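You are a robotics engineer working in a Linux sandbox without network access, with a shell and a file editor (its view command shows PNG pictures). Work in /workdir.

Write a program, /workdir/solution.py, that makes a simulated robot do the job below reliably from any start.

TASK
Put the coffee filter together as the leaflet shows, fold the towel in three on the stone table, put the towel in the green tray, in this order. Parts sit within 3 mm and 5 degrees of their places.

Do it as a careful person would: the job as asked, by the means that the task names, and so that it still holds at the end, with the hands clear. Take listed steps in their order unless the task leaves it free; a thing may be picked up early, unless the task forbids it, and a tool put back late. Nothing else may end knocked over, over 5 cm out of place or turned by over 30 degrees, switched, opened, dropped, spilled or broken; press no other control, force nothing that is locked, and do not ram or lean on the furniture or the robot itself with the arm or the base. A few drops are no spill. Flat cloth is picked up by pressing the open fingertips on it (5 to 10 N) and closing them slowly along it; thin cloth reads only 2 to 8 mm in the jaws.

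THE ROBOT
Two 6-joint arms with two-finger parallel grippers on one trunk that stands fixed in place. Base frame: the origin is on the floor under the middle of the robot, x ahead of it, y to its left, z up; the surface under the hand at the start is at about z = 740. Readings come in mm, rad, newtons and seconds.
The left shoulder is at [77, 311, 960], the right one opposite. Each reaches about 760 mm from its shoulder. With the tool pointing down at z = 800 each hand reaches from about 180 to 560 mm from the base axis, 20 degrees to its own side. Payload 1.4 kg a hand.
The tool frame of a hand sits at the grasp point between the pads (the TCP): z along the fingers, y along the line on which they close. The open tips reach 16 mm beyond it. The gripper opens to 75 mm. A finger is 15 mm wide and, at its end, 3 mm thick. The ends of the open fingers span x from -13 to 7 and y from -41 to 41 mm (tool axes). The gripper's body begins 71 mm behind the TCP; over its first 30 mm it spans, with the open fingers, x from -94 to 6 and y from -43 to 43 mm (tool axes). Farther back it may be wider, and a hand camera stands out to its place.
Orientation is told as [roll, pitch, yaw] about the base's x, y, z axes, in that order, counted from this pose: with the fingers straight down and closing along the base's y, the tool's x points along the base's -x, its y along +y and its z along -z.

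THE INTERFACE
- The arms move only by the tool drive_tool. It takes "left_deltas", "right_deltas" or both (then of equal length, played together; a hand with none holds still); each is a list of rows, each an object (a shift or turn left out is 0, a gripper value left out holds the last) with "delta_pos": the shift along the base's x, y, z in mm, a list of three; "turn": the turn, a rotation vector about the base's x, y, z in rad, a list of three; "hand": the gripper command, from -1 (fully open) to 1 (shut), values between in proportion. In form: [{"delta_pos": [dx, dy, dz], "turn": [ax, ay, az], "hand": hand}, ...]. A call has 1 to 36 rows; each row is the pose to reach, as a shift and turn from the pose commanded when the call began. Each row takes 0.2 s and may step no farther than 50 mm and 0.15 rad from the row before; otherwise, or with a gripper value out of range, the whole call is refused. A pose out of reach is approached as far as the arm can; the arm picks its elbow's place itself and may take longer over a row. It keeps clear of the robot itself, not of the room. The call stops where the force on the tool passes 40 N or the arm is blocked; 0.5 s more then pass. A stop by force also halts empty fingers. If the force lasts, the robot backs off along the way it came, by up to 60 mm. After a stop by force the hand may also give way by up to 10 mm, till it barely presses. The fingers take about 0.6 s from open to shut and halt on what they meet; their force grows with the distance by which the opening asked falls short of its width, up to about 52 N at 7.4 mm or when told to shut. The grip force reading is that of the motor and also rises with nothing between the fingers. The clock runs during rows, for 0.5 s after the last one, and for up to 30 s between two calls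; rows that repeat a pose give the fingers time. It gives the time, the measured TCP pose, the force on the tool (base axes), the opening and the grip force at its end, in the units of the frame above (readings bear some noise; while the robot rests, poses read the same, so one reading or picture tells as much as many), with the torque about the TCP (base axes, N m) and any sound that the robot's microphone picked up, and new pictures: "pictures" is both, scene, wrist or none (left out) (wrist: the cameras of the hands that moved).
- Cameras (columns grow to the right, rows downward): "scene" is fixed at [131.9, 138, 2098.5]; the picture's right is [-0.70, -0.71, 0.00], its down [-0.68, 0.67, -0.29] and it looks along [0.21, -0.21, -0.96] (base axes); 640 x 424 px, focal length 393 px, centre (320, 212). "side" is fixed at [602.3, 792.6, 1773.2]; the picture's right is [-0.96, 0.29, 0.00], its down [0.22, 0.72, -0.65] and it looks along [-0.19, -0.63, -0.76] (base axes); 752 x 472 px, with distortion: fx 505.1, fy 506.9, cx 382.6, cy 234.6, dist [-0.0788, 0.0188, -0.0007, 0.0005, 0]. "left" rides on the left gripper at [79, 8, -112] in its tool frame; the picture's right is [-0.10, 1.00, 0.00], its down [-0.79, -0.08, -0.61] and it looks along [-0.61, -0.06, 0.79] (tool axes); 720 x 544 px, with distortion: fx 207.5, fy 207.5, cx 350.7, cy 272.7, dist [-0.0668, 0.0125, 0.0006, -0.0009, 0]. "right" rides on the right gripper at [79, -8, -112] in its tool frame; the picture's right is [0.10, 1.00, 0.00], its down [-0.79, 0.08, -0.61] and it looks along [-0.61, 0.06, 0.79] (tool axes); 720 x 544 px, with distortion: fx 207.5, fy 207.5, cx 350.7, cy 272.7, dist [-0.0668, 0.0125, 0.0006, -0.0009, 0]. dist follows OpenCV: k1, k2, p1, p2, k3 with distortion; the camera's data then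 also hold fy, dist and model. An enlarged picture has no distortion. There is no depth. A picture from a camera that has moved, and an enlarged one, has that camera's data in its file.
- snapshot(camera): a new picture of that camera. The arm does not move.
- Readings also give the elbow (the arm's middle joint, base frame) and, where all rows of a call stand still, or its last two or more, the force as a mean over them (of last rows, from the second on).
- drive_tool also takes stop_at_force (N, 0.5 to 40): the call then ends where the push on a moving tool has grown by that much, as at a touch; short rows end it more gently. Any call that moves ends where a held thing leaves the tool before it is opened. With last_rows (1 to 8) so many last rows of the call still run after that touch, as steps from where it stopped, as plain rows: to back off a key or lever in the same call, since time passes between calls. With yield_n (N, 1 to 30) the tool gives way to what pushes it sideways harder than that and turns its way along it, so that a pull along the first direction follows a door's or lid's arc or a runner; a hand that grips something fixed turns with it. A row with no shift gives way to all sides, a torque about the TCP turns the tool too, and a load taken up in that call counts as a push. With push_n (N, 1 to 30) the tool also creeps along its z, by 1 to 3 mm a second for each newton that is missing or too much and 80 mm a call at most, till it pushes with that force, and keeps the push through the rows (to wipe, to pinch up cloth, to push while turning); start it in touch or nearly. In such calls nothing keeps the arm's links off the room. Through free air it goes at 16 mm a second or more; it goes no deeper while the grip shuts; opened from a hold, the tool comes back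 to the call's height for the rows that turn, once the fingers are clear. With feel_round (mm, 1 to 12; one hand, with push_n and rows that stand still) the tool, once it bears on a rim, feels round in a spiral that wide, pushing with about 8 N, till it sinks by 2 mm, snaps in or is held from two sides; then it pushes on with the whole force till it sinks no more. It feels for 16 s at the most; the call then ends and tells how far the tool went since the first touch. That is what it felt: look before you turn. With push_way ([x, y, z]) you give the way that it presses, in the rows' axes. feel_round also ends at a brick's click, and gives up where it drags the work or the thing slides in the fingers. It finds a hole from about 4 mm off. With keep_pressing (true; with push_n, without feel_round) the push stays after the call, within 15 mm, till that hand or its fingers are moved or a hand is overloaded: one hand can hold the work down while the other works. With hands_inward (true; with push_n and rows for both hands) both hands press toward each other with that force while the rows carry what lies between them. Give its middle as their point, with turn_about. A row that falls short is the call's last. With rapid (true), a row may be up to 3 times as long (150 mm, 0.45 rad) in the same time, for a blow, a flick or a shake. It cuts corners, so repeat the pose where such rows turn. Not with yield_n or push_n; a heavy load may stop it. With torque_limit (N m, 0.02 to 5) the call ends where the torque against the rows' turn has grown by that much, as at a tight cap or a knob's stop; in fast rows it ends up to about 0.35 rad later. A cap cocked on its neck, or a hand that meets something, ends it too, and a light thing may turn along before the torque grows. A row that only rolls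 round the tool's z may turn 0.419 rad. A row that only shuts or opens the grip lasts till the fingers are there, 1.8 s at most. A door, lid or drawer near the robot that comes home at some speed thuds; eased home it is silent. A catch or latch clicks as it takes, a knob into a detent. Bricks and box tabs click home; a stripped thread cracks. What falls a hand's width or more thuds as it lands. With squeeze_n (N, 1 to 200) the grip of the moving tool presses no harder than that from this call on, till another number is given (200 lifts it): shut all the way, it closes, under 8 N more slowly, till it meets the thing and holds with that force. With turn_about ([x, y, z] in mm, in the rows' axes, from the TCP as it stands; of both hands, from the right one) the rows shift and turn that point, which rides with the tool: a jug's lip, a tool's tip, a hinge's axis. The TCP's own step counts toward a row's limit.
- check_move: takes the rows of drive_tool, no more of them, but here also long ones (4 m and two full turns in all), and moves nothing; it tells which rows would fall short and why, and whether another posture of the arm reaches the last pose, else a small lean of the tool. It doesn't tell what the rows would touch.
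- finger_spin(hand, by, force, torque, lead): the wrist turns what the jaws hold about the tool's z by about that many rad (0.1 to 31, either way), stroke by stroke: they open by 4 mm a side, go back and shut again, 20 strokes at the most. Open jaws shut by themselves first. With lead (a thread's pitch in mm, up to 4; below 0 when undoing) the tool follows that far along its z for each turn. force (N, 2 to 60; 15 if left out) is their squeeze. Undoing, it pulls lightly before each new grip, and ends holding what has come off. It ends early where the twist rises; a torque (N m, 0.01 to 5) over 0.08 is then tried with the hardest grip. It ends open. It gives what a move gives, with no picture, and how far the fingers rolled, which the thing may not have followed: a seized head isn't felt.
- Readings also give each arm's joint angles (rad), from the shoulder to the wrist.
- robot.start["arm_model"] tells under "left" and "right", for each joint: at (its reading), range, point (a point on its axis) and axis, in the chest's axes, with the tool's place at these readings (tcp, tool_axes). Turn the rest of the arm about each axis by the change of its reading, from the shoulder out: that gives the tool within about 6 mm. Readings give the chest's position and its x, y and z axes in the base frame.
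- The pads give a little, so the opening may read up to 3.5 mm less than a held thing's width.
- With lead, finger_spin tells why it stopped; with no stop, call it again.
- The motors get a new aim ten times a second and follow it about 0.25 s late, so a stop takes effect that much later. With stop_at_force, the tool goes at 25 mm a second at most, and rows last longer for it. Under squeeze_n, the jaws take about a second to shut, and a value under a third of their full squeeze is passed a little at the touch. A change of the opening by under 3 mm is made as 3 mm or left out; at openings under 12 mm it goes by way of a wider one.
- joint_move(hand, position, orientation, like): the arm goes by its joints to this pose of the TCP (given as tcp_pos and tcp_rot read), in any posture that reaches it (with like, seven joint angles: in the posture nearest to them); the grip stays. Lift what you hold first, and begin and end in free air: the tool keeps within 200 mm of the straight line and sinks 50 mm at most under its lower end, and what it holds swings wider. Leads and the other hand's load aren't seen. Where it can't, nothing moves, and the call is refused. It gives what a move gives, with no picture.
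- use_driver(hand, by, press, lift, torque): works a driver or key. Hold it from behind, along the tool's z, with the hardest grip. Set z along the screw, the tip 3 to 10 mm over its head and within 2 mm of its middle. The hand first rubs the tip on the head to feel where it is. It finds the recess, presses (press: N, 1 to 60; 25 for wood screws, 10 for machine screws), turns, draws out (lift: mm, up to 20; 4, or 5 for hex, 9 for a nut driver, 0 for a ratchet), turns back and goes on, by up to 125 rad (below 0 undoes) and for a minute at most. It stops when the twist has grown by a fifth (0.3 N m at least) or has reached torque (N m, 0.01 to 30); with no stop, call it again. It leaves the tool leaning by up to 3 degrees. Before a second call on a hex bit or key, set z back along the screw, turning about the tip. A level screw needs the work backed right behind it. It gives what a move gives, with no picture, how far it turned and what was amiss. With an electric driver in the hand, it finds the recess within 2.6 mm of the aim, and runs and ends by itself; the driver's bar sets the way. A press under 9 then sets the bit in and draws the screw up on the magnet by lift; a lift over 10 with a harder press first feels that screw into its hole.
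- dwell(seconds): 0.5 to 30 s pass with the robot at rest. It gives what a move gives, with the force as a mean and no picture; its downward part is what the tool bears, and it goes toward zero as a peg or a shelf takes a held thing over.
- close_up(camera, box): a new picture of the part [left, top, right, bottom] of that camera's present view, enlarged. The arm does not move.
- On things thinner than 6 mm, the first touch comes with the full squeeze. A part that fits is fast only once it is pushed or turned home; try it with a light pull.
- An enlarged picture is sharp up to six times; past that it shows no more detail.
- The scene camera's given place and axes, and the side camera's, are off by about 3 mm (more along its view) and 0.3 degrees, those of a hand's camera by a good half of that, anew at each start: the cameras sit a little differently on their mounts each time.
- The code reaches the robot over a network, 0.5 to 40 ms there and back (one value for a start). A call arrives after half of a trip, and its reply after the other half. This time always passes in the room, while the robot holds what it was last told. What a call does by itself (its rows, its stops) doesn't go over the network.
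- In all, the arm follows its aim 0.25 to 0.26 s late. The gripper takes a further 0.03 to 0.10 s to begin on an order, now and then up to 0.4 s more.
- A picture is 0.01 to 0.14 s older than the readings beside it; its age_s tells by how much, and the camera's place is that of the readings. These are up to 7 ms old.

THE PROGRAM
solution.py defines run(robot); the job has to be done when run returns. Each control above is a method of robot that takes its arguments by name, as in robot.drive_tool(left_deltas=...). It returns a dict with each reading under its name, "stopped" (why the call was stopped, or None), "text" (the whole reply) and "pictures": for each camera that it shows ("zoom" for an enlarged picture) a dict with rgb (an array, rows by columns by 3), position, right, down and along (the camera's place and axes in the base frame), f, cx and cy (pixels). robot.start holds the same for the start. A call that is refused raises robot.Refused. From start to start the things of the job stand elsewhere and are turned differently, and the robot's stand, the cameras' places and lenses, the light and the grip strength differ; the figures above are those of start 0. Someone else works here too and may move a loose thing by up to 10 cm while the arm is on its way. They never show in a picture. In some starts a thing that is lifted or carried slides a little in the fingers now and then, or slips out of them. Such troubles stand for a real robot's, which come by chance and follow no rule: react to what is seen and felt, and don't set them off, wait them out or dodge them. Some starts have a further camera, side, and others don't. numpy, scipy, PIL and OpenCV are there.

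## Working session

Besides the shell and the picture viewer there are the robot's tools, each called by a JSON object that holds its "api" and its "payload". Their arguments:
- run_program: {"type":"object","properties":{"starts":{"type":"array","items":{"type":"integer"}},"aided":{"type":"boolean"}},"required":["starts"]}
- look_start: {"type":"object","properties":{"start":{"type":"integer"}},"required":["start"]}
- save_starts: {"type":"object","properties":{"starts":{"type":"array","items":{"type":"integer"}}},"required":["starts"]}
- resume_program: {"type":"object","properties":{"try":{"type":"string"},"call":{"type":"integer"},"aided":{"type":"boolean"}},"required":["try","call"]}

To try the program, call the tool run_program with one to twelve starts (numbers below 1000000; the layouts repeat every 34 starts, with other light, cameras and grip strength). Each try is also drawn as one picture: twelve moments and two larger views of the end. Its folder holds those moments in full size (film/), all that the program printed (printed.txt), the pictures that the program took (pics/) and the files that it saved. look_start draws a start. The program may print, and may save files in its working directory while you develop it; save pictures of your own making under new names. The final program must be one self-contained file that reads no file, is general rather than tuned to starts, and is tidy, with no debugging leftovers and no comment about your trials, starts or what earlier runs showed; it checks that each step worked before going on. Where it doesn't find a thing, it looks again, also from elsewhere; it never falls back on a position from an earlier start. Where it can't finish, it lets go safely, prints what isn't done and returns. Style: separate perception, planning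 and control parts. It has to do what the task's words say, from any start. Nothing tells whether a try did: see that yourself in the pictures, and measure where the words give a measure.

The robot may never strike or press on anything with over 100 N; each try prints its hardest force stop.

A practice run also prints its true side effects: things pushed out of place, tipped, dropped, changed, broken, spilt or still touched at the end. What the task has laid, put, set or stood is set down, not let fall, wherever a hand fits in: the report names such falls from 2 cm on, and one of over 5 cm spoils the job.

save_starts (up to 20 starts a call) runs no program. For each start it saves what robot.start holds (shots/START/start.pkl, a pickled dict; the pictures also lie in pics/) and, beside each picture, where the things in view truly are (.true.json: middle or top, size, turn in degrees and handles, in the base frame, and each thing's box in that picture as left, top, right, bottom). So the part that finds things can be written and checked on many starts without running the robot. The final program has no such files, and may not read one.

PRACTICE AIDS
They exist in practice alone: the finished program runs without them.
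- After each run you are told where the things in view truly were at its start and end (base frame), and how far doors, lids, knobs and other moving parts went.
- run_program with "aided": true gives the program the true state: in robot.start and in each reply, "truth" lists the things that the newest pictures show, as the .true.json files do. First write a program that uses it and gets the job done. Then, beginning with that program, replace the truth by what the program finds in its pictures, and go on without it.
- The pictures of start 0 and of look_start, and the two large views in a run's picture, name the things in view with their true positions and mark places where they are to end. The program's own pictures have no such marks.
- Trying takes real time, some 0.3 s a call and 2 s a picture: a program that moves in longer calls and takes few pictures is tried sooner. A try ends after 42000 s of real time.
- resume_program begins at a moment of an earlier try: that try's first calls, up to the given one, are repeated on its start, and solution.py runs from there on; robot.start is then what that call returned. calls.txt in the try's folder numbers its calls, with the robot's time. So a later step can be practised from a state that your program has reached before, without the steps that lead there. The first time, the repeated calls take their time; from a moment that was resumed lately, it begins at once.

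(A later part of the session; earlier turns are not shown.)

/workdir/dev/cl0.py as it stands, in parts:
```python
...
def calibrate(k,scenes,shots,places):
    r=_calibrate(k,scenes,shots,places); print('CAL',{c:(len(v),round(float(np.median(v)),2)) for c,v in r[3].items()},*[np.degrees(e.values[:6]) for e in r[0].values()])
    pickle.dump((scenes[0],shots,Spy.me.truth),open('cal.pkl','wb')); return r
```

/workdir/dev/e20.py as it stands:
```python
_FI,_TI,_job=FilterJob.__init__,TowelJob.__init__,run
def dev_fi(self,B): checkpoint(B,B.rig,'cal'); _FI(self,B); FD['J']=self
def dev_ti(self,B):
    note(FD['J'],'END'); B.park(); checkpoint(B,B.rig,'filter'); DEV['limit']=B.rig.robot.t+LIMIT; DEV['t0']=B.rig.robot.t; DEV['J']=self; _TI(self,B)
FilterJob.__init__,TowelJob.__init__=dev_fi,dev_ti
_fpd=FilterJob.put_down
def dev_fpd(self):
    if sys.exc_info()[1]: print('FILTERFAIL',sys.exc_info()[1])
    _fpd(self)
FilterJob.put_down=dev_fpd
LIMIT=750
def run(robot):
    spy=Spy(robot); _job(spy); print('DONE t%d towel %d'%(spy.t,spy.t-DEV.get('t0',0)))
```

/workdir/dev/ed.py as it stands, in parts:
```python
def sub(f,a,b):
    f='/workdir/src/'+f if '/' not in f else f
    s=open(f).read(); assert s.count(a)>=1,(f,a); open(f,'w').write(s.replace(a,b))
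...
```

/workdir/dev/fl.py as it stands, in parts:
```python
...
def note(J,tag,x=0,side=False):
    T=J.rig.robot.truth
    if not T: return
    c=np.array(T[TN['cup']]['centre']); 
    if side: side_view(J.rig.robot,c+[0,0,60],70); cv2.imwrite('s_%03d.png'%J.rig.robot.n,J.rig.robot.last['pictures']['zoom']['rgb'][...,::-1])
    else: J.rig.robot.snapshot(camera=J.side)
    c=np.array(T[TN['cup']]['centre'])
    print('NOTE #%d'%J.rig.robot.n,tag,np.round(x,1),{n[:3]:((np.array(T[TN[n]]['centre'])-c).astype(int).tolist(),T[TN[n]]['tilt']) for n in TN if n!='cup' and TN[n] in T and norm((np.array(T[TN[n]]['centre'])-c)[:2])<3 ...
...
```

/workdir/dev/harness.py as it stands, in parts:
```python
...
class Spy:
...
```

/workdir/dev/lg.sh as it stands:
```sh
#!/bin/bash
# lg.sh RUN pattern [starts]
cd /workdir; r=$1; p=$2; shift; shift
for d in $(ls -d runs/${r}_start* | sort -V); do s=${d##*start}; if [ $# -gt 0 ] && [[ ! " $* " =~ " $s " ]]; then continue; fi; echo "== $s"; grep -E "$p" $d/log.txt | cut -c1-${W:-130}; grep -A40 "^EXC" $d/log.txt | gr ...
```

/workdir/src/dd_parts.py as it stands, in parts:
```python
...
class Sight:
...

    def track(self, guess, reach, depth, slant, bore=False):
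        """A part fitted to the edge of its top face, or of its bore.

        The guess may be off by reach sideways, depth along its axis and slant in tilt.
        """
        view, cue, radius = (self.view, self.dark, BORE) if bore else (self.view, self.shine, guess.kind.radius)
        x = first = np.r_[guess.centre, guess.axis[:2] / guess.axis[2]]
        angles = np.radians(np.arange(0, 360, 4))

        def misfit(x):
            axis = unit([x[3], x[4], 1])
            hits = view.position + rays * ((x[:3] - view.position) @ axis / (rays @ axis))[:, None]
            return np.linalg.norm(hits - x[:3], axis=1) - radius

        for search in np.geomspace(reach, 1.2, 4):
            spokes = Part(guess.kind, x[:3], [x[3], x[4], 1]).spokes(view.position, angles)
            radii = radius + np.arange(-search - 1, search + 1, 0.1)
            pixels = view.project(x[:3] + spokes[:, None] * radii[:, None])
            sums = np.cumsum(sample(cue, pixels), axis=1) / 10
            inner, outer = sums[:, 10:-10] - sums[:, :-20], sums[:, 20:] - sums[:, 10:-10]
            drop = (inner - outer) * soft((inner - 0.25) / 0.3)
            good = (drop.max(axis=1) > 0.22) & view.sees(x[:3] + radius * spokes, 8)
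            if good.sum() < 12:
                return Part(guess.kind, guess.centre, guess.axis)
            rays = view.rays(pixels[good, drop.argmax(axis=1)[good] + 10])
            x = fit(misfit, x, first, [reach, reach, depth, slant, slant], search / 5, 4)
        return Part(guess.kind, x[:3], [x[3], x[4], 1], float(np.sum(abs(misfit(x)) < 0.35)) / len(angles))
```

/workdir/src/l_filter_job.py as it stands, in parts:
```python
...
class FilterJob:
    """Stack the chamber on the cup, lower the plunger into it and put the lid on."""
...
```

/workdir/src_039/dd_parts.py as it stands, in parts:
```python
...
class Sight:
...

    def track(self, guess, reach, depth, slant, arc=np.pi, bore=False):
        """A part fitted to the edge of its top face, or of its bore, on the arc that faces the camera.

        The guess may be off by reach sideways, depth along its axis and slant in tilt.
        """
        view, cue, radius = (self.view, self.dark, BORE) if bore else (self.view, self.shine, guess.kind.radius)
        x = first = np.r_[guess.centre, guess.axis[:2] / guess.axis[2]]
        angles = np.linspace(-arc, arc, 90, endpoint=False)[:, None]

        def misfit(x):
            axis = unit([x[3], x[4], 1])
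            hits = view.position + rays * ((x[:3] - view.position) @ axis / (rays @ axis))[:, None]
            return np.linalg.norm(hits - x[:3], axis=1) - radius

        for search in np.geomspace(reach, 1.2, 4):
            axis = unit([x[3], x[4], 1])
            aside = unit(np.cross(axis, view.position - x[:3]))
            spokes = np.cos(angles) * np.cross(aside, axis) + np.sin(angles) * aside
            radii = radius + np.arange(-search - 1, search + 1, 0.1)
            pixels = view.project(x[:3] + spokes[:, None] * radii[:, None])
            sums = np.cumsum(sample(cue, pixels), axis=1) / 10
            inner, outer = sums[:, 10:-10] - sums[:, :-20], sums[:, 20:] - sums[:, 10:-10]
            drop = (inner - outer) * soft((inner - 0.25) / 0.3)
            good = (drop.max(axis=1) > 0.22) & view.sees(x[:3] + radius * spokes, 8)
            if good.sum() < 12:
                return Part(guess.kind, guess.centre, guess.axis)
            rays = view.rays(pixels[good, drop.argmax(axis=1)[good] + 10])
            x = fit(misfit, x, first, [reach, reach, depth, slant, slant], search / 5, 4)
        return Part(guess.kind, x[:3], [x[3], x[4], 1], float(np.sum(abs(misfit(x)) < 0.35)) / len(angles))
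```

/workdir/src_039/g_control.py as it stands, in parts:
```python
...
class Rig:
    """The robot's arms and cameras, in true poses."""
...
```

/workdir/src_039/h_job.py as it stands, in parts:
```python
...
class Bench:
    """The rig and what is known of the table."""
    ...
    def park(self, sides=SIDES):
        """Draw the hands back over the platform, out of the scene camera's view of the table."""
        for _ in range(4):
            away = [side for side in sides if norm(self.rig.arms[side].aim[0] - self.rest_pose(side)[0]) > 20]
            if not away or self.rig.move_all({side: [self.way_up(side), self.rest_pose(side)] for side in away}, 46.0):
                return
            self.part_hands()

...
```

```bash
cd /workdir; cat > /tmp/p.py <<'EOF'
from ed import *
sub('dd_parts.py','''    def track(self, guess, reach, depth, slant, bore=False):
        """A part fitted to the edge of its top face, or of its bore.
''','''    def track(self, guess, reach, depth, slant, arc=np.pi, bore=False):
        """A part fitted to the edge of its top face, or of its bore, on the arc that faces the camera.
''')
sub('dd_parts.py','''        angles = np.radians(np.arange(0, 360, 4))
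''','''        angles = np.linspace(-arc, arc, 90, endpoint=False)
''')
EOF
cd dev; PYTHONPATH=.:$PYTHONPATH python3 /tmp/p.py; cat > e30.py <<'EOF'
def run(robot):
    spy=Spy(robot); B=Bench(Rig(spy)); B.calibrate(); J=FilterJob(B); FD['J']=J
    try: J.run()
    except Failure as e: print('FILTERFAIL',e)
    note(J,'END'); B.park(); print('DONE t%d'%spy.t)
EOF
./mk.sh harness.py cl0.py cl1.py fl.py e30.py
```

```text
(no output)
```

{"api": "run_program", "payload": {"starts": [92,108], "aided": true}}

```text
start 92: the program ran to its end; ended at 252 s after 274 calls; force stops 0; side effects: none; picture: runs/043_start92/film.png
truly, at the start (base frame, mm): plain filter cup middle [516.0, 311.0, 777.0], turned 38.0 degrees; pierced filter chamber middle [267.0, 263.0, 782.0], turned -90.0 degrees; filter plunger middle [360.0, 230.0, 771.0], turned -90.0 degrees; filter lid middle [406.0, 310.0, 761.0], turned 94.0 degrees; towel middle [425.0, -60.0, 767.0], its own corners [[469.0, -68.0, 741.0], [435.0, -156.0, 741.0], [451.0, -133.0, 765.0], [351.0, 12.0, 741.0]], 17% lying open; stone table top [545.0, -50.0, 740.0], turned -90.0 degrees; towel tray top [377.0, -311.0, 744.0], turned -83.0 degrees; coffee filter board middle [371.0, 308.0, 744.0], turned -86.0 degrees; green tray middle [377.0, -311.0, 751.0], turned -83.0 degrees
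truly, at the end (base frame, mm): plain filter cup middle [470.0, 343.0, 777.0], turned 46.0 degrees; pierced filter chamber middle [469.0, 343.0, 833.0], turned -120.0 degrees; filter plunger middle [467.0, 343.0, 831.0], turned -71.0 degrees; filter lid middle [468.0, 343.0, 873.0], turned 75.0 degrees; towel middle [425.0, -60.0, 767.0], its own corners [[469.0, -68.0, 741.0], [435.0, -156.0, 741.0], [451.0, -133.0, 765.0], [351.0, 12.0, 741.0]], 17% lying open; stone table top [545.0, -50.0, 740.0], turned -90.0 degrees; towel tray top [377.0, -311.0, 744.0], turned -83.0 degrees; coffee filter board middle [371.0, 308.0, 744.0], turned -86.0 degrees; green tray middle [377.0, -311.0, 751.0], turned -83.0 degrees

start 108: the program ran to its end; ended at 214 s after 228 calls; force stops 0; side effects: none; picture: runs/043_start108/film.png
truly, at the start (base frame, mm): plain filter cup middle [526.0, 247.0, 777.0], turned 80.0 degrees; pierced filter chamber middle [490.0, 342.0, 782.0], turned -136.0 degrees; filter plunger middle [354.0, 368.0, 771.0], turned -172.0 degrees; filter lid middle [339.0, 243.0, 761.0], turned 72.0 degrees; towel middle [379.0, 31.0, 763.0], its own corners [[433.0, 37.0, 741.0], [444.0, -79.0, 741.0], [394.0, -71.0, 754.0], [272.0, 73.0, 741.0]], 25% lying open; stone table top [595.0, 0.0, 740.0], turned -90.0 degrees; towel tray top [435.0, -289.0, 744.0], turned -85.0 degrees; coffee filter board middle [453.0, 300.0, 744.0], turned -86.0 degrees; green tray middle [435.0, -289.0, 751.0], turned -85.0 degrees
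truly, at the end (base frame, mm): plain filter cup middle [428.0, 298.0, 777.0], turned 86.0 degrees; pierced filter chamber middle [429.0, 298.0, 833.0], turned -145.0 degrees; filter plunger middle [429.0, 297.0, 831.0], turned 175.0 degrees; filter lid middle [430.0, 298.0, 873.0], turned 96.0 degrees; towel middle [379.0, 31.0, 763.0], its own corners [[433.0, 37.0, 741.0], [444.0, -79.0, 741.0], [394.0, -71.0, 754.0], [272.0, 73.0, 741.0]], 25% lying open; stone table top [595.0, 0.0, 740.0], turned -90.0 degrees; towel tray top [435.0, -289.0, 744.0], turned -85.0 degrees; green tray middle [435.0, -289.0, 751.0], turned -85.0 degrees; coffee filter board middle [453.0, 300.0, 744.0], turned -86.0 degrees
```

```bash
cd /workdir; W=150 dev/lg.sh 043 'FIRM|lidknob|NOTE.*END|FILTERFAIL|STEP add|DONE'
```

```text
== 92
FIRM cup 1.5 seen 0.89
STEP add ['chamber'] False built 1 ['chamber', 'plunger', 'lid']
FIRM chamber 1.8 seen 0.86
FIRM chamber 2.0 seen 0.96
FIRM chamber 2.3 seen 0.96
FIRM chamber 2.4 seen 0.94
FIRM chamber 2.2 seen 0.91
STEP add ['chamber'] True built 2 ['plunger', 'lid']
FIRM plunger -2.9 seen 0.97
FIRM plunger -3.7 seen 0.97
FIRM plunger -3.7 seen 0.97
FIRM plunger -3.7 seen 0.97
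FIRM plunger -3.7 seen 0.97
STEP add ['plunger'] True built 3 ['lid']
FIRM lid 2.4 seen 0.87
FIRM lid 3.1 seen 0.70
FIRM lid 3.1 seen 0.70
FIRM lid 3.1 seen 0.70
FIRM lid 3.1 seen 0.70
STEP lidknob 0.34
STEP add ['lid'] True built 4 []
NOTE #273 END 0 {'cha': ([-1, 0, 56], 0), 'plu': ([-3, 0, 54], 0), 'lid': ([-2, 0, 96], 0)} cup [470. 343. 777.] 0
DONE t252
== 108
FIRM cup -0.2 seen 0.69
FIRM chamber -0.1 seen 0.97
FIRM chamber 0.1 seen 0.91
FIRM chamber -0.1 seen 0.94
FIRM chamber 0.3 seen 0.92
STEP add ['chamber'] True built 2 ['plunger', 'lid']
FIRM plunger -2.6 seen 0.97
FIRM plunger -3.9 seen 0.97
FIRM plunger -3.9 seen 0.97
FIRM plunger -3.9 seen 0.97
FIRM plunger -3.9 seen 0.97
STEP add ['plunger'] True built 3 ['lid']
FIRM lid 0.4 seen 0.86
FIRM lid -0.5 seen 0.84
FIRM lid -0.5 seen 0.84
STEP lidknob 0.41
STEP add ['lid'] True built 4 []
NOTE #227 END 0 {'cha': ([1, 0, 56], 0), 'plu': ([1, -1, 54], 0), 'lid': ([2, 0, 96], 0)} cup [428. 298. 777.] 0
DONE t213
```

```bash
cd /workdir/dev; ./mk.sh harness.py cl0.py cl1.py fl.py tw.py e20.py; python3 undefined.py; grep -h "NOTE.*END" ../runs/04[01]_start*/log.txt | python3 -c "
import sys,re,numpy as np
for l in sys.stdin:
    d=eval(re.search(r'\{.*\}',l).group(0)); c=np.array(d['cha'][0][:2])
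    print(c.tolist(),[(np.array(d[k][0][:2])-c).tolist() for k in ('plu','lid') if k in d],end=' | ')
"; grep -n "tray_steps\|self.inset" ../src/m_towel_job.py
```

```text
name draw_cloth 2769
attrs {'co_name': 2856, 'ModuleType': 2657, 'f_code': 2856, 'mid': 2692, 'snapshot': 2733, 'dwell': 1574, 'drive_tool': 1630, 'format_exc': 2879, 'check_move': 1700, 'extract_tb': 2815}
[0, -1] [[-1, 0], [1, 0]] | [1, 0] [[-2, 0], [0, -1]] | [0, 0] [[-1, -1], [1, 0]] | [0, 1] [[2, -1], [1, 0]] | [0, 0] [[1, 0], [1, 0]] | [1, 0] [[0, -1], [0, 0]] | [-1, 0] [[-2, -1], [0, 0]] | [0, -1] [[-1, -1], [0, 0]] | [0, -1] [[-2, -1], [1, 0]] | [0, 0] [[-2, 0], [0, 0]] | [-1, 0] [[0, 1], [1, 0]] | [0, 0] [[-1, 1], [1, 0]] | [0, 0] [[-1, 0], [0, 0]] | [0, 0] [[-1, 0], [1, 0]] | [1, -1] [[-2, 0], [0, 0]] | [1, 0] [[-2, 0], [1, 0]] | [0, 1] [[1, 0], [1, 0]] | [1, 0] [[-2, 0], [1, 0]] | [0, 0] [[-1, 0], [-4, 0]] | [-1, 0] [[-1, -1]] | [-1, 1] [[1, -1], [0, 0]] | [1, 1] [[1, 0], [1, -1]] | 18:        self.errand, self.tray_steps, self.inset = None, 0, 0.0
161:            self.folded, self.tray_steps, self.inset = self.both_hold(), 0, 24.0
171:        self.folded = self.folded and cloth.fold_flaw() < 34 and (in_tray or self.tray_steps < 7)
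255:        self.errand, self.tray_steps = self.errand or TrayErrand(tray, packet), self.tray_steps + 1
259:        pinches, ways = self.planner.draw_in(packet, self.inset)
263:            if hands.hold_layers() or self.inset > 50:
266:                self.inset += 15
```

{"api": "run_program", "payload": {"starts": [96,97,98,99,101,102,103,104,105,106,107,108], "aided": true}}

```text
start 96: the program ran to its end; ended at 618 s after 494 calls; force stops 0; side effects: none; picture: runs/044_start96/film.png
truly, at the start (base frame, mm): plain filter cup middle [530.0, 286.0, 774.0], turned -143.0 degrees; pierced filter chamber middle [372.0, 346.0, 782.0], turned 97.0 degrees; filter plunger middle [279.0, 380.0, 773.0], turned 71.0 degrees; filter lid middle [487.0, 413.0, 761.0], turned -67.0 degrees; towel middle [455.0, 21.0, 761.0], its own corners [[515.0, 24.0, 741.0], [488.0, -67.0, 741.0], [453.0, -60.0, 786.0], [349.0, 82.0, 768.0]], 24% lying open; stone table top [595.0, 50.0, 740.0], turned -90.0 degrees; towel tray top [416.0, -289.0, 744.0], turned -86.0 degrees; coffee filter board middle [407.0, 350.0, 744.0], turned -83.0 degrees; green tray middle [416.0, -289.0, 751.0], turned -86.0 degrees
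truly, at the end (base frame, mm): plain filter cup middle [445.0, 357.0, 777.0], turned -132.0 degrees; pierced filter chamber middle [446.0, 357.0, 833.0], turned 101.0 degrees; filter plunger middle [447.0, 357.0, 831.0], turned 22.0 degrees; filter lid middle [446.0, 356.0, 873.0], turned -72.0 degrees; towel middle [422.0, -285.0, 750.0], its own corners [[270.0, -248.0, 745.0], [551.0, -215.0, 745.0], [559.0, -358.0, 745.0], [310.0, -383.0, 753.0]], 37% lying open; stone table top [595.0, 50.0, 740.0], turned -90.0 degrees; towel tray top [415.0, -289.0, 744.0], turned -85.0 degrees; coffee filter board middle [407.0, 350.0, 744.0], turned -83.0 degrees; green tray middle [415.0, -289.0, 751.0], turned -85.0 degrees

start 97: the program ran to its end; ended at 1092 s after 792 calls; force stops 0; side effects: checked towel is still touched; picture: runs/044_start97/film.png
truly, at the start (base frame, mm): plain filter cup middle [311.0, 141.0, 774.0], turned -83.0 degrees; pierced filter chamber middle [217.0, 187.0, 780.0], turned -128.0 degrees; filter plunger middle [274.0, 278.0, 773.0], turned -76.0 degrees; filter lid middle [416.0, 215.0, 761.0], turned 87.0 degrees; towel middle [447.0, -99.0, 768.0], its own corners [[491.0, -118.0, 741.0], [443.0, -190.0, 741.0], [477.0, -168.0, 778.0], [369.0, 13.0, 759.0]], 18% lying open; stone table top [545.0, -100.0, 740.0], turned -90.0 degrees; towel tray top [374.0, -399.0, 744.0], turned -98.0 degrees; coffee filter board middle [381.0, 217.0, 744.0], turned -93.0 degrees; green tray middle [374.0, -399.0, 751.0], turned -98.0 degrees
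truly, at the end (base frame, mm): plain filter cup middle [342.0, 219.0, 777.0], turned -66.0 degrees; pierced filter chamber middle [342.0, 219.0, 833.0], turned -133.0 degrees; filter plunger middle [342.0, 218.0, 831.0], turned -39.0 degrees; filter lid middle [342.0, 219.0, 873.0], turned 120.0 degrees; towel middle [294.0, -92.0, 749.0], its own corners [[270.0, 132.0, 780.0], [398.0, -50.0, 740.0], [214.0, -293.0, 765.0], [411.0, -134.0, 752.0]], 41% lying open; stone table top [545.0, -100.0, 740.0], turned -90.0 degrees; towel tray top [374.0, -399.0, 744.0], turned -98.0 degrees; coffee filter board middle [382.0, 217.0, 744.0], turned -93.0 degrees; green tray middle [374.0, -399.0, 751.0], turned -98.0 degrees; coffee filter leaflet middle [822.0, 72.0, 873.0], turned -85.0 degrees

start 98: the program ran to its end; ended at 1050 s after 763 calls; force stops 0; side effects: none; picture: runs/044_start98/film.png
truly, at the start (base frame, mm): plain filter cup middle [575.0, 377.0, 775.0], turned -89.0 degrees; pierced filter chamber middle [389.0, 321.0, 782.0], turned 83.0 degrees; filter plunger middle [413.0, 241.0, 771.0], turned 0.0 degrees; filter lid middle [458.0, 313.0, 761.0], turned 83.0 degrees; towel middle [494.0, 33.0, 767.0], its own corners [[540.0, 20.0, 741.0], [498.0, -77.0, 741.0], [522.0, -50.0, 753.0], [460.0, 152.0, 775.0]], 17% lying open; stone table top [595.0, 0.0, 740.0], turned -90.0 degrees; towel tray top [423.0, -274.0, 744.0], turned -87.0 degrees; green tray middle [423.0, -274.0, 751.0], turned -87.0 degrees; coffee filter board middle [424.0, 317.0, 744.0], turned -97.0 degrees
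truly, at the end (base frame, mm): plain filter cup middle [337.0, 366.0, 777.0], turned -120.0 degrees; pierced filter chamber middle [337.0, 366.0, 833.0], turned 122.0 degrees; filter plunger middle [337.0, 366.0, 831.0], turned 21.0 degrees; filter lid middle [338.0, 366.0, 873.0], turned 84.0 degrees; towel middle [381.0, 6.0, 743.0], its own corners [[307.0, -133.0, 741.0], [322.0, 149.0, 741.0], [451.0, 139.0, 763.0], [428.0, -135.0, 760.0]], 35% lying open; stone table top [595.0, 0.0, 740.0], turned -90.0 degrees; towel tray top [423.0, -274.0, 744.0], turned -87.0 degrees; green tray middle [423.0, -274.0, 751.0], turned -87.0 degrees; coffee filter board middle [424.0, 317.0, 744.0], turned -97.0 degrees

start 99: the program ran to its end; ended at 1053 s after 742 calls; force stops 0; side effects: checked towel is still touched; picture: runs/044_start99/film.png
truly, at the start (base frame, mm): plain filter cup middle [572.0, 208.0, 775.0], turned 61.0 degrees; pierced filter chamber middle [388.0, 262.0, 782.0], turned 98.0 degrees; filter plunger middle [293.0, 330.0, 770.0], turned 46.0 degrees; filter lid middle [553.0, 317.0, 761.0], turned 171.0 degrees; towel middle [422.0, -11.0, 764.0], its own corners [[471.0, -48.0, 741.0], [484.0, -121.0, 741.0], [467.0, -86.0, 773.0], [439.0, 106.0, 741.0]], 21% lying open; stone table top [595.0, -50.0, 740.0], turned -90.0 degrees; towel tray top [404.0, -340.0, 744.0], turned -94.0 degrees; coffee filter board middle [423.0, 267.0, 744.0], turned -82.0 degrees; green tray middle [404.0, -340.0, 751.0], turned -94.0 degrees
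truly, at the end (base frame, mm): plain filter cup middle [466.0, 271.0, 777.0], turned 70.0 degrees; pierced filter chamber middle [467.0, 270.0, 833.0], turned 102.0 degrees; filter plunger middle [466.0, 269.0, 831.0], turned 3.0 degrees; filter lid middle [468.0, 270.0, 873.0], turned 179.0 degrees; towel middle [310.0, -26.0, 753.0], its own corners [[209.0, 41.0, 741.0], [313.0, 164.0, 745.0], [445.0, -78.0, 758.0], [294.0, -241.0, 790.0]], 49% lying open; stone table top [595.0, -50.0, 740.0], turned -90.0 degrees; towel tray top [408.0, -338.0, 744.0], turned -91.0 degrees; green tray middle [408.0, -338.0, 751.0], turned -91.0 degrees; coffee filter board middle [423.0, 267.0, 744.0], turned -82.0 degrees

start 101: the program ran to its end; ended at 622 s after 470 calls; force stops 0; side effects: none; picture: runs/044_start101/film.png
truly, at the start (base frame, mm): plain filter cup middle [516.0, 396.0, 777.0], turned 114.0 degrees; pierced filter chamber middle [322.0, 430.0, 782.0], turned -56.0 degrees; filter plunger middle [269.0, 327.0, 773.0], turned 119.0 degrees; filter lid middle [409.0, 385.0, 761.0], turned 93.0 degrees; towel middle [388.0, 2.0, 759.0], its own corners [[442.0, -5.0, 741.0], [401.0, -84.0, 741.0], [420.0, -82.0, 756.0], [295.0, 35.0, 741.0]], 22% lying open; stone table top [545.0, 50.0, 740.0], turned -90.0 degrees; towel tray top [363.0, -196.0, 744.0], turned -90.0 degrees; coffee filter board middle [375.0, 383.0, 744.0], turned -87.0 degrees; green tray middle [363.0, -196.0, 751.0], turned -90.0 degrees
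truly, at the end (base frame, mm): plain filter cup middle [481.0, 412.0, 777.0], turned 118.0 degrees; pierced filter chamber middle [480.0, 411.0, 833.0], turned -66.0 degrees; filter plunger middle [480.0, 411.0, 831.0], turned 69.0 degrees; filter lid middle [479.0, 411.0, 873.0], turned 92.0 degrees; towel middle [354.0, -196.0, 750.0], its own corners [[498.0, -135.0, 745.0], [220.0, -138.0, 745.0], [206.0, -262.0, 758.0], [482.0, -279.0, 754.0]], 36% lying open; stone table top [545.0, 50.0, 740.0], turned -90.0 degrees; towel tray top [364.0, -198.0, 744.0], turned -90.0 degrees; green tray middle [364.0, -198.0, 751.0], turned -90.0 degrees; coffee filter board middle [375.0, 383.0, 744.0], turned -87.0 degrees

start 102: the program ran to its end; ended at 575 s after 449 calls; force stops 0; side effects: none; picture: runs/044_start102/film.png
truly, at the start (base frame, mm): plain filter cup middle [513.0, 236.0, 777.0], turned -84.0 degrees; pierced filter chamber middle [397.0, 287.0, 779.0], turned 83.0 degrees; filter plunger middle [232.0, 169.0, 773.0], turned 129.0 degrees; filter lid middle [407.0, 206.0, 761.0], turned 90.0 degrees; towel middle [470.0, -71.0, 768.0], its own corners [[510.0, -86.0, 741.0], [473.0, -181.0, 741.0], [502.0, -143.0, 776.0], [420.0, -23.0, 743.0]], 16% lying open; stone table top [545.0, -100.0, 740.0], turned -90.0 degrees; towel tray top [347.0, -455.0, 744.0], turned -83.0 degrees; coffee filter board middle [372.0, 206.0, 744.0], turned -90.0 degrees; green tray middle [347.0, -455.0, 751.0], turned -83.0 degrees
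truly, at the end (base frame, mm): plain filter cup middle [476.0, 246.0, 777.0], turned -98.0 degrees; pierced filter chamber middle [475.0, 247.0, 833.0], turned 55.0 degrees; filter plunger middle [477.0, 247.0, 831.0], turned -175.0 degrees; filter lid middle [476.0, 247.0, 873.0], turned 50.0 degrees; towel middle [324.0, -453.0, 751.0], its own corners [[448.0, -356.0, 745.0], [175.0, -425.0, 749.0], [196.0, -541.0, 764.0], [470.0, -507.0, 751.0]], 37% lying open; stone table top [545.0, -100.0, 740.0], turned -90.0 degrees; towel tray top [346.0, -454.0, 744.0], turned -83.0 degrees; green tray middle [346.0, -454.0, 751.0], turned -83.0 degrees; coffee filter board middle [372.0, 206.0, 744.0], turned -90.0 degrees

start 103: the program ran to its end; ended at 1018 s after 719 calls; force stops 0; side effects: none; picture: runs/044_start103/film.png
truly, at the start (base frame, mm): plain filter cup middle [474.0, 285.0, 777.0], turned 165.0 degrees; pierced filter chamber middle [317.0, 235.0, 782.0], turned 90.0 degrees; filter plunger middle [238.0, 181.0, 773.0], turned -36.0 degrees; filter lid middle [428.0, 164.0, 760.0], turned -167.0 degrees; towel middle [431.0, -143.0, 763.0], its own corners [[503.0, -146.0, 741.0], [474.0, -235.0, 741.0], [437.0, -254.0, 765.0], [358.0, -108.0, 741.0]], 23% lying open; stone table top [545.0, -100.0, 740.0], turned -90.0 degrees; towel tray top [370.0, -391.0, 744.0], turned -110.0 degrees; coffee filter board middle [352.0, 235.0, 744.0], turned -90.0 degrees; green tray middle [370.0, -391.0, 751.0], turned -110.0 degrees
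truly, at the end (base frame, mm): plain filter cup middle [476.0, 285.0, 777.0], turned 165.0 degrees; pierced filter chamber middle [476.0, 285.0, 833.0], turned 160.0 degrees; filter plunger middle [476.0, 284.0, 831.0], turned 27.0 degrees; filter lid middle [477.0, 285.0, 873.0], turned -149.0 degrees; towel middle [334.0, -21.0, 744.0], its own corners [[358.0, 107.0, 754.0], [371.0, -163.0, 752.0], [483.0, -139.0, 749.0], [441.0, 117.0, 753.0]], 61% lying open; stone table top [545.0, -100.0, 740.0], turned -90.0 degrees; towel tray top [376.0, -393.0, 744.0], turned -109.0 degrees; coffee filter board middle [352.0, 235.0, 744.0], turned -90.0 degrees; green tray middle [376.0, -393.0, 751.0], turned -109.0 degrees

start 104: the program ran to its end; ended at 1080 s after 780 calls; force stops 0; side effects: none; picture: runs/044_start104/film.png
truly, at the start (base frame, mm): plain filter cup middle [568.0, 279.0, 775.0], turned -71.0 degrees; pierced filter chamber middle [372.0, 250.0, 782.0], turned 91.0 degrees; filter plunger middle [272.0, 287.0, 773.0], turned 126.0 degrees; filter lid middle [468.0, 203.0, 761.0], turned 41.0 degrees; towel middle [516.0, -14.0, 763.0], its own corners [[558.0, -32.0, 741.0], [512.0, -127.0, 741.0], [546.0, -94.0, 769.0], [583.0, 88.0, 741.0]], 22% lying open; stone table top [595.0, -50.0, 740.0], turned -90.0 degrees; towel tray top [387.0, -386.0, 744.0], turned -93.0 degrees; green tray middle [387.0, -386.0, 751.0], turned -93.0 degrees; coffee filter board middle [407.0, 251.0, 744.0], turned -89.0 degrees
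truly, at the end (base frame, mm): plain filter cup middle [469.0, 275.0, 777.0], turned -111.0 degrees; pierced filter chamber middle [469.0, 274.0, 833.0], turned 102.0 degrees; filter plunger middle [469.0, 275.0, 831.0], turned 171.0 degrees; filter lid middle [468.0, 274.0, 873.0], turned -51.0 degrees; towel middle [401.0, -28.0, 743.0], its own corners [[415.0, 108.0, 748.0], [397.0, -173.0, 744.0], [550.0, -170.0, 745.0], [546.0, 81.0, 741.0]], 66% lying open; stone table top [595.0, -50.0, 740.0], turned -90.0 degrees; towel tray top [387.0, -386.0, 744.0], turned -93.0 degrees; green tray middle [387.0, -386.0, 751.0], turned -93.0 degrees; coffee filter board middle [407.0, 251.0, 744.0], turned -89.0 degrees

start 105: the program ran to its end; ended at 564 s after 447 calls; force stops 0; side effects: none; picture: runs/044_start105/film.png
truly, at the start (base frame, mm): plain filter cup middle [529.0, 260.0, 777.0], turned 46.0 degrees; pierced filter chamber middle [270.0, 186.0, 778.0], turned 160.0 degrees; filter plunger middle [275.0, 320.0, 773.0], turned -148.0 degrees; filter lid middle [423.0, 205.0, 761.0], turned -79.0 degrees; towel middle [511.0, -58.0, 766.0], its own corners [[550.0, -69.0, 741.0], [499.0, -154.0, 741.0], [540.0, -127.0, 770.0], [462.0, 35.0, 741.0]], 17% lying open; stone table top [595.0, -50.0, 740.0], turned -90.0 degrees; towel tray top [417.0, -341.0, 744.0], turned -88.0 degrees; coffee filter board middle [402.0, 267.0, 744.0], turned -93.0 degrees; green tray middle [417.0, -341.0, 751.0], turned -88.0 degrees
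truly, at the end (base frame, mm): plain filter cup middle [469.0, 263.0, 777.0], turned 47.0 degrees; pierced filter chamber middle [470.0, 263.0, 833.0], turned -160.0 degrees; filter plunger middle [468.0, 264.0, 831.0], turned 153.0 degrees; filter lid middle [470.0, 263.0, 873.0], turned -127.0 degrees; towel middle [400.0, -343.0, 751.0], its own corners [[543.0, -277.0, 745.0], [263.0, -291.0, 745.0], [261.0, -416.0, 760.0], [527.0, -407.0, 759.0]], 35% lying open; stone table top [595.0, -50.0, 740.0], turned -90.0 degrees; towel tray top [415.0, -341.0, 744.0], turned -87.0 degrees; green tray middle [415.0, -341.0, 751.0], turned -87.0 degrees; coffee filter board middle [402.0, 267.0, 744.0], turned -93.0 degrees

start 106: the program ran to its end; ended at 597 s after 472 calls; force stops 0; side effects: none; picture: runs/044_start106/film.png
truly, at the start (base frame, mm): plain filter cup middle [577.0, 277.0, 777.0], turned -28.0 degrees; pierced filter chamber middle [318.0, 240.0, 782.0], turned -114.0 degrees; filter plunger middle [294.0, 323.0, 773.0], turned -167.0 degrees; filter lid middle [466.0, 301.0, 761.0], turned 93.0 degrees; towel middle [499.0, -58.0, 761.0], its own corners [[565.0, -69.0, 741.0], [538.0, -157.0, 741.0], [508.0, -146.0, 765.0], [416.0, 2.0, 741.0]], 23% lying open; stone table top [595.0, -50.0, 740.0], turned -90.0 degrees; towel tray top [393.0, -372.0, 744.0], turned -97.0 degrees; green tray middle [393.0, -372.0, 751.0], turned -97.0 degrees; coffee filter board middle [431.0, 299.0, 744.0], turned -87.0 degrees
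truly, at the end (base frame, mm): plain filter cup middle [390.0, 296.0, 777.0], turned -28.0 degrees; pierced filter chamber middle [390.0, 296.0, 833.0], turned -102.0 degrees; filter plunger middle [390.0, 297.0, 831.0], turned 152.0 degrees; filter lid middle [391.0, 296.0, 873.0], turned 45.0 degrees; towel middle [368.0, -376.0, 748.0], its own corners [[491.0, -465.0, 745.0], [232.0, -425.0, 769.0], [233.0, -304.0, 745.0], [505.0, -324.0, 754.0]], 38% lying open; stone table top [595.0, -50.0, 740.0], turned -90.0 degrees; towel tray top [387.0, -366.0, 744.0], turned -97.0 degrees; green tray middle [387.0, -366.0, 751.0], turned -97.0 degrees; coffee filter board middle [431.0, 299.0, 744.0], turned -87.0 degrees

start 107: the program ran to its end; ended at 636 s after 499 calls; force stops 0; side effects: none; picture: runs/044_start107/film.png
truly, at the start (base frame, mm): plain filter cup middle [520.0, 223.0, 777.0], turned -105.0 degrees; pierced filter chamber middle [410.0, 92.0, 779.0], turned 19.0 degrees; filter plunger middle [330.0, 229.0, 773.0], turned -115.0 degrees; filter lid middle [554.0, 114.0, 758.0], turned -5.0 degrees; towel middle [460.0, -210.0, 760.0], its own corners [[526.0, -224.0, 741.0], [477.0, -284.0, 741.0], [451.0, -330.0, 753.0], [359.0, -89.0, 741.0]], 29% lying open; stone table top [595.0, -150.0, 740.0], turned -90.0 degrees; towel tray top [441.0, -484.0, 744.0], turned -75.0 degrees; coffee filter board middle [406.0, 174.0, 744.0], turned -84.0 degrees; green tray middle [441.0, -484.0, 751.0], turned -75.0 degrees
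truly, at the end (base frame, mm): plain filter cup middle [471.0, 204.0, 777.0], turned -108.0 degrees; pierced filter chamber middle [471.0, 204.0, 833.0], turned 38.0 degrees; filter plunger middle [470.0, 204.0, 831.0], turned -114.0 degrees; filter lid middle [471.0, 204.0, 873.0], turned 2.0 degrees; towel middle [456.0, -490.0, 749.0], its own corners [[616.0, -512.0, 749.0], [362.0, -585.0, 746.0], [295.0, -486.0, 747.0], [563.0, -396.0, 745.0]], 36% lying open; stone table top [595.0, -150.0, 740.0], turned -90.0 degrees; towel tray top [444.0, -483.0, 744.0], turned -74.0 degrees; coffee filter board middle [406.0, 174.0, 744.0], turned -84.0 degrees; green tray middle [444.0, -483.0, 751.0], turned -74.0 degrees

start 108: the program ran to its end; ended at 783 s after 590 calls; force stops 0; side effects: none; picture: runs/044_start108/film.png
truly, at the start (base frame, mm): plain filter cup middle [526.0, 247.0, 777.0], turned 80.0 degrees; pierced filter chamber middle [490.0, 342.0, 782.0], turned -136.0 degrees; filter plunger middle [354.0, 368.0, 771.0], turned -172.0 degrees; filter lid middle [339.0, 243.0, 761.0], turned 72.0 degrees; towel middle [379.0, 31.0, 763.0], its own corners [[433.0, 37.0, 741.0], [444.0, -79.0, 741.0], [394.0, -71.0, 754.0], [272.0, 73.0, 741.0]], 25% lying open; stone table top [595.0, 0.0, 740.0], turned -90.0 degrees; towel tray top [435.0, -289.0, 744.0], turned -85.0 degrees; coffee filter board middle [453.0, 300.0, 744.0], turned -86.0 degrees; green tray middle [435.0, -289.0, 751.0], turned -85.0 degrees
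truly, at the end (base frame, mm): plain filter cup middle [429.0, 299.0, 777.0], turned 87.0 degrees; pierced filter chamber middle [429.0, 299.0, 833.0], turned -142.0 degrees; filter plunger middle [431.0, 299.0, 831.0], turned 146.0 degrees; filter lid middle [430.0, 299.0, 873.0], turned 97.0 degrees; towel middle [418.0, -308.0, 747.0], its own corners [[559.0, -360.0, 749.0], [283.0, -374.0, 753.0], [273.0, -257.0, 745.0], [553.0, -235.0, 748.0]], 34% lying open; stone table top [595.0, 0.0, 740.0], turned -90.0 degrees; towel tray top [439.0, -285.0, 744.0], turned -85.0 degrees; green tray middle [439.0, -285.0, 751.0], turned -85.0 degrees; coffee filter board middle [453.0, 300.0, 744.0], turned -86.0 degrees
```

```bash
cd /workdir; W=125 dev/lg.sh 044 'PACKET|DRAWN|TROUBLE|DONE|WIPE.*(fold|tray)' | sed 's/run>run>run>run>//' | cut -c1-125
```

```text
== 96
WIPE #417 fold [2.4, 2.2] span 245 hem before 249 after 268 z [ 1 10]
PACKET #422 t499 flaw 17 true [7 4 7 9] hems 281 268 291 x 145 out 421 at [  8 363] z 10
PACKET #439 t527 flaw 16 true [7 4 7 9] hems 281 268 290 x 144 out 174 at [  1 192] z 10
WIPE #449 into_tray [2.4, 7.7] span 200 hem before 202 after 248 z [ 1 11]
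PACKET #454 t554 flaw 19 true [ 8  6 15 19] hems 284 248 291 x 147 out 176 at [  2 193] z 11
DRAWN [3.4, 2.4] True
WIPE #467 into_tray [3.4, 2.4] span 214 hem before 215 after 243 z [ 5 12]
PACKET #472 t584 flaw 28 true [ 6  7 18 20] hems 282 243 289 x 157 out 0 at [ 1 -8] z 12
PACKET #489 t612 flaw 27 true [ 9  6 14 18] hems 282 250 291 x 155 out -3 at [ 7 -7] z 13
DONE t618 towel 351
== 97
    spy=Spy(robot); _job(spy); print('DONE t%d towel %d'%(spy.t,spy.t-DEV.get('t0',0)))
dev_g>    if J.rig.robot.t>DEV.get('limit',1e9)+60: raise SystemError('time')>SystemError: time>
== 98
WIPE #761 fold [1.9, 1.9] span 256 hem before 253 after 274 z [23 20]
    spy=Spy(robot); _job(spy); print('DONE t%d towel %d'%(spy.t,spy.t-DEV.get('t0',0)))
from_table>dev_sv>    if self.rig.robot.t>DEV.get('limit',1e9): raise SystemError('time')>SystemError: time>
== 99
WIPE #505 fold [2.0, 2.0] span 258 hem before 255 after 275 z [21 17]
PACKET #510 t642 flaw 7 true [2 5 3 4] hems 279 275 292 x 130 out 377 at [-60 320] z 21
PACKET #526 t667 flaw 5 true [2 5 3 4] hems 279 275 290 x 130 out 157 at [  4 181] z 21
WIPE #537 into_tray [2.5, 2.2] span 192 hem before 194 after 267 z [23 20]
PACKET #542 t692 flaw 5 true [4 8 7 9] hems 283 267 291 x 131 out 155 at [ 22 178] z 23
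DRAWN [3.4, 2.5] True
WIPE #556 into_tray [3.4, 2.5] span 220 hem before 213 after 270 z [33 18]
PACKET #561 t727 flaw 36 true [21 15 16 22] hems 277 270 283 x 164 out 0 at [27  3] z 33
    spy=Spy(robot); _job(spy); print('DONE t%d towel %d'%(spy.t,spy.t-DEV.get('t0',0)))
dev_g>    if J.rig.robot.t>DEV.get('limit',1e9)+60: raise SystemError('time')>SystemError: time>
== 101
WIPE #393 fold [2.2, 1.8] span 256 hem before 255 after 273 z [ 8 15]
PACKET #398 t511 flaw 2 true [4 2 3 5] hems 280 273 288 x 129 out 370 at [-10 318] z 15
PACKET #414 t537 flaw 4 true [4 2 3 5] hems 280 273 286 x 130 out 157 at [ 16 181] z 15
DRAWN [2.9, 2.9] True
WIPE #428 into_tray [2.9, 2.9] span 208 hem before 205 after 278 z [18 14]
PACKET #433 t568 flaw 22 true [11  7  4  8] hems 277 278 289 x 150 out -9 at [-12   2] z 18
PACKET #449 t595 flaw 23 true [11  6  3  9] hems 278 276 285 x 151 out -10 at [-11   3] z 18
PACKET #465 t615 flaw 24 true [11  6  3  9] hems 278 276 286 x 152 out -11 at [-10   1] z 18
DONE t621 towel 403
== 102
WIPE #354 fold [1.9, 1.9] span 261 hem before 255 after 281 z [ 5 10]
PACKET #359 t428 flaw 5 true [1 1 0 0] hems 282 281 284 x 130 out 427 at [ 80 373] z 10
PACKET #376 t456 flaw 5 true [1 1 0 0] hems 282 281 283 x 130 out 154 at [   3 -179] z 10
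WIPE #387 into_tray [2.4, 5.2] span 193 hem before 199 after 274 z [ 6 15]
PACKET #392 t486 flaw 2 true [0 0 2 2] hems 281 274 282 x 130 out 164 at [ -12 -184] z 15
PACKET #408 t509 flaw 2 true [0 0 2 2] hems 281 274 282 x 130 out 153 at [  -2 -177] z 15
DRAWN [2.5, 2.9] True
WIPE #422 into_tray [2.5, 2.9] span 202 hem before 199 after 276 z [25 13]
PACKET #427 t540 flaw 26 true [14  4  3 13] hems 283 276 282 x 154 out -5 at [20 -6] z 25
PACKET #444 t568 flaw 25 true [13  5  3 12] hems 281 276 289 x 153 out 0 at [-25   7] z 24
DONE t574 towel 336
== 103
WIPE #319 fold [2.1, 2.1] span 243 hem before 255 after 277 z [3 1]
PACKET #324 t370 flaw 14 true [4 3 3 4] hems 283 277 292 x 142 out 344 at [-85 284] z 3
PACKET #341 t399 flaw 14 true [4 3 3 4] hems 283 277 292 x 142 out 168 at [  -6 -186] z 3
WIPE #352 into_tray [6.0, 2.4] span 205 hem before 209 after 271 z [6 2]
PACKET #357 t432 flaw 16 true [3 5 7 6] hems 281 271 290 x 144 out 172 at [  18 -181] z 6
PACKET #373 t455 flaw 17 true [3 5 7 6] hems 281 271 290 x 146 out 173 at [  0 190] z 6
DRAWN [2.7, 12.0] True
WIPE #386 into_tray [2.7, 12.0] span 210 hem before 223 after 271 z [ 5 22]
PACKET #391 t485 flaw 94 true [12 53 54 17] hems 253 271 286 x 222 out 36 at [26  0] z 24
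WIPE #503 fold [2.4, 2.1] span 259 hem before 255 after 277 z [ 8 18]
PACKET #508 t671 flaw 6 true [ 3 16  8  6] hems 268 277 286 x 135 out 403 at [-125  338] z 18
PACKET #525 t701 flaw 8 true [ 3 16  8  6] hems 268 277 286 x 136 out 159 at [  -6 -183] z 18
WIPE #536 into_tray [2.4, 6.9] span 198 hem before 207 after 248 z [11 10]
PACKET #541 t729 flaw 18 true [ 5 19 13 21] hems 263 248 274 x 147 out 172 at [  -4 -189] z 11
WIPE #552 into_tray [2.7, 2.1] span 179 hem before 179 after 248 z [ 8 15]
PACKET #557 t755 flaw 18 true [ 4 21 10 23] hems 262 248 272 x 146 out 173 at [  -1 -190] z 15
DRAWN [2.7, 2.4] True
WIPE #571 into_tray [2.7, 2.4] span 197 hem before 188 after 239 z [ 5 37]
PACKET #576 t790 flaw 59 true [32 21 21 39] hems 268 239 294 x 187 out 41 at [ -1 -36] z 37
    spy=Spy(robot); _job(spy); print('DONE t%d towel %d'%(spy.t,spy.t-DEV.get('t0',0)))
from_table>dev_sv>    if self.rig.robot.t>DEV.get('limit',1e9): raise SystemError('time')>SystemError: time>
== 104
    spy=Spy(robot); _job(spy); print('DONE t%d towel %d'%(spy.t,spy.t-DEV.get('t0',0)))
from_table>dev_sv>    if self.rig.robot.t>DEV.get('limit',1e9): raise SystemError('time')>SystemError: time>
== 105
WIPE #386 fold [2.4, 2.8] span 246 hem before 243 after 270 z [10 13]
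PACKET #391 t474 flaw 5 true [2 3 3 6] hems 278 270 287 x 133 out 384 at [-42 332] z 13
PACKET #407 t501 flaw 5 true [2 3 3 6] hems 278 270 287 x 133 out 158 at [  -5 -181] z 13
DRAWN [3.1, 3.1] True
WIPE #421 into_tray [3.1, 3.1] span 206 hem before 198 after 266 z [23 19]
PACKET #426 t531 flaw 16 true [ 7  7  1 13] hems 280 266 296 x 142 out -4 at [17  2] z 23
PACKET #442 t557 flaw 19 true [ 7  6  2 12] hems 280 266 290 x 147 out -10 at [-13   0] z 20
DONE t563 towel 309
== 106
WIPE #408 fold [1.9, 2.3] span 254 hem before 251 after 269 z [10 20]
PACKET #413 t500 flaw 7 true [ 1 11  1 11] hems 269 271 293 x 131 out 443 at [-67 386] z 20
PACKET #429 t525 flaw 7 true [ 1 11  1 11] hems 269 271 292 x 130 out 158 at [ -6 182] z 20
DRAWN [3.0, 2.7] True
WIPE #442 into_tray [3.0, 2.7] span 219 hem before 214 after 260 z [ 5 33]
PACKET #447 t559 flaw 21 true [11 15  2  9] hems 260 273 294 x 149 out -2 at [-13 -12] z 33
PACKET #467 t592 flaw 21 true [10 12  1  9] hems 263 272 289 x 149 out -4 at [-14  -9] z 29
DONE t597 towel 371
== 107
WIPE #439 fold [2.7, 2.2] span 240 hem before 238 after 253 z [11  1]
PACKET #444 t547 flaw 15 true [ 8 21  3 22] hems 253 263 297 x 143 out 477 at [ 47 417] z 11
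PACKET #460 t573 flaw 15 true [ 8 21  3 22] hems 253 263 297 x 143 out 170 at [ -44 -188] z 11
DRAWN [2.8, 4.3] True
WIPE #473 into_tray [2.8, 4.3] span 218 hem before 220 after 261 z [7 6]
PACKET #478 t603 flaw 17 true [ 4 22 11  9] hems 261 282 303 x 135 out -4 at [-8 17] z 7
PACKET #494 t629 flaw 18 true [ 5 21 11 10] hems 264 282 303 x 137 out -5 at [ 12 -13] z 9
DONE t635 towel 397
== 108
WIPE #530 fold [2.1, 2.3] span 259 hem before 255 after 277 z [4 4]
PACKET #535 t695 flaw 3 true [2 4 2 3] hems 277 279 287 x 132 out 342 at [-28 286] z 9
PACKET #551 t721 flaw 4 true [2 4 2 3] hems 277 279 287 x 132 out 155 at [  2 179] z 9
DRAWN [3.0, 3.2] True
WIPE #564 into_tray [3.0, 3.2] span 219 hem before 218 after 277 z [ 9 15]
PACKET #569 t751 flaw 4 true [1 6 5 1] hems 277 280 282 x 131 out -3 at [-21 -20] z 15
PACKET #585 t777 flaw 5 true [1 5 4 0] hems 276 280 282 x 132 out -8 at [-17 -14] z 13
DONE t782 towel 546
```

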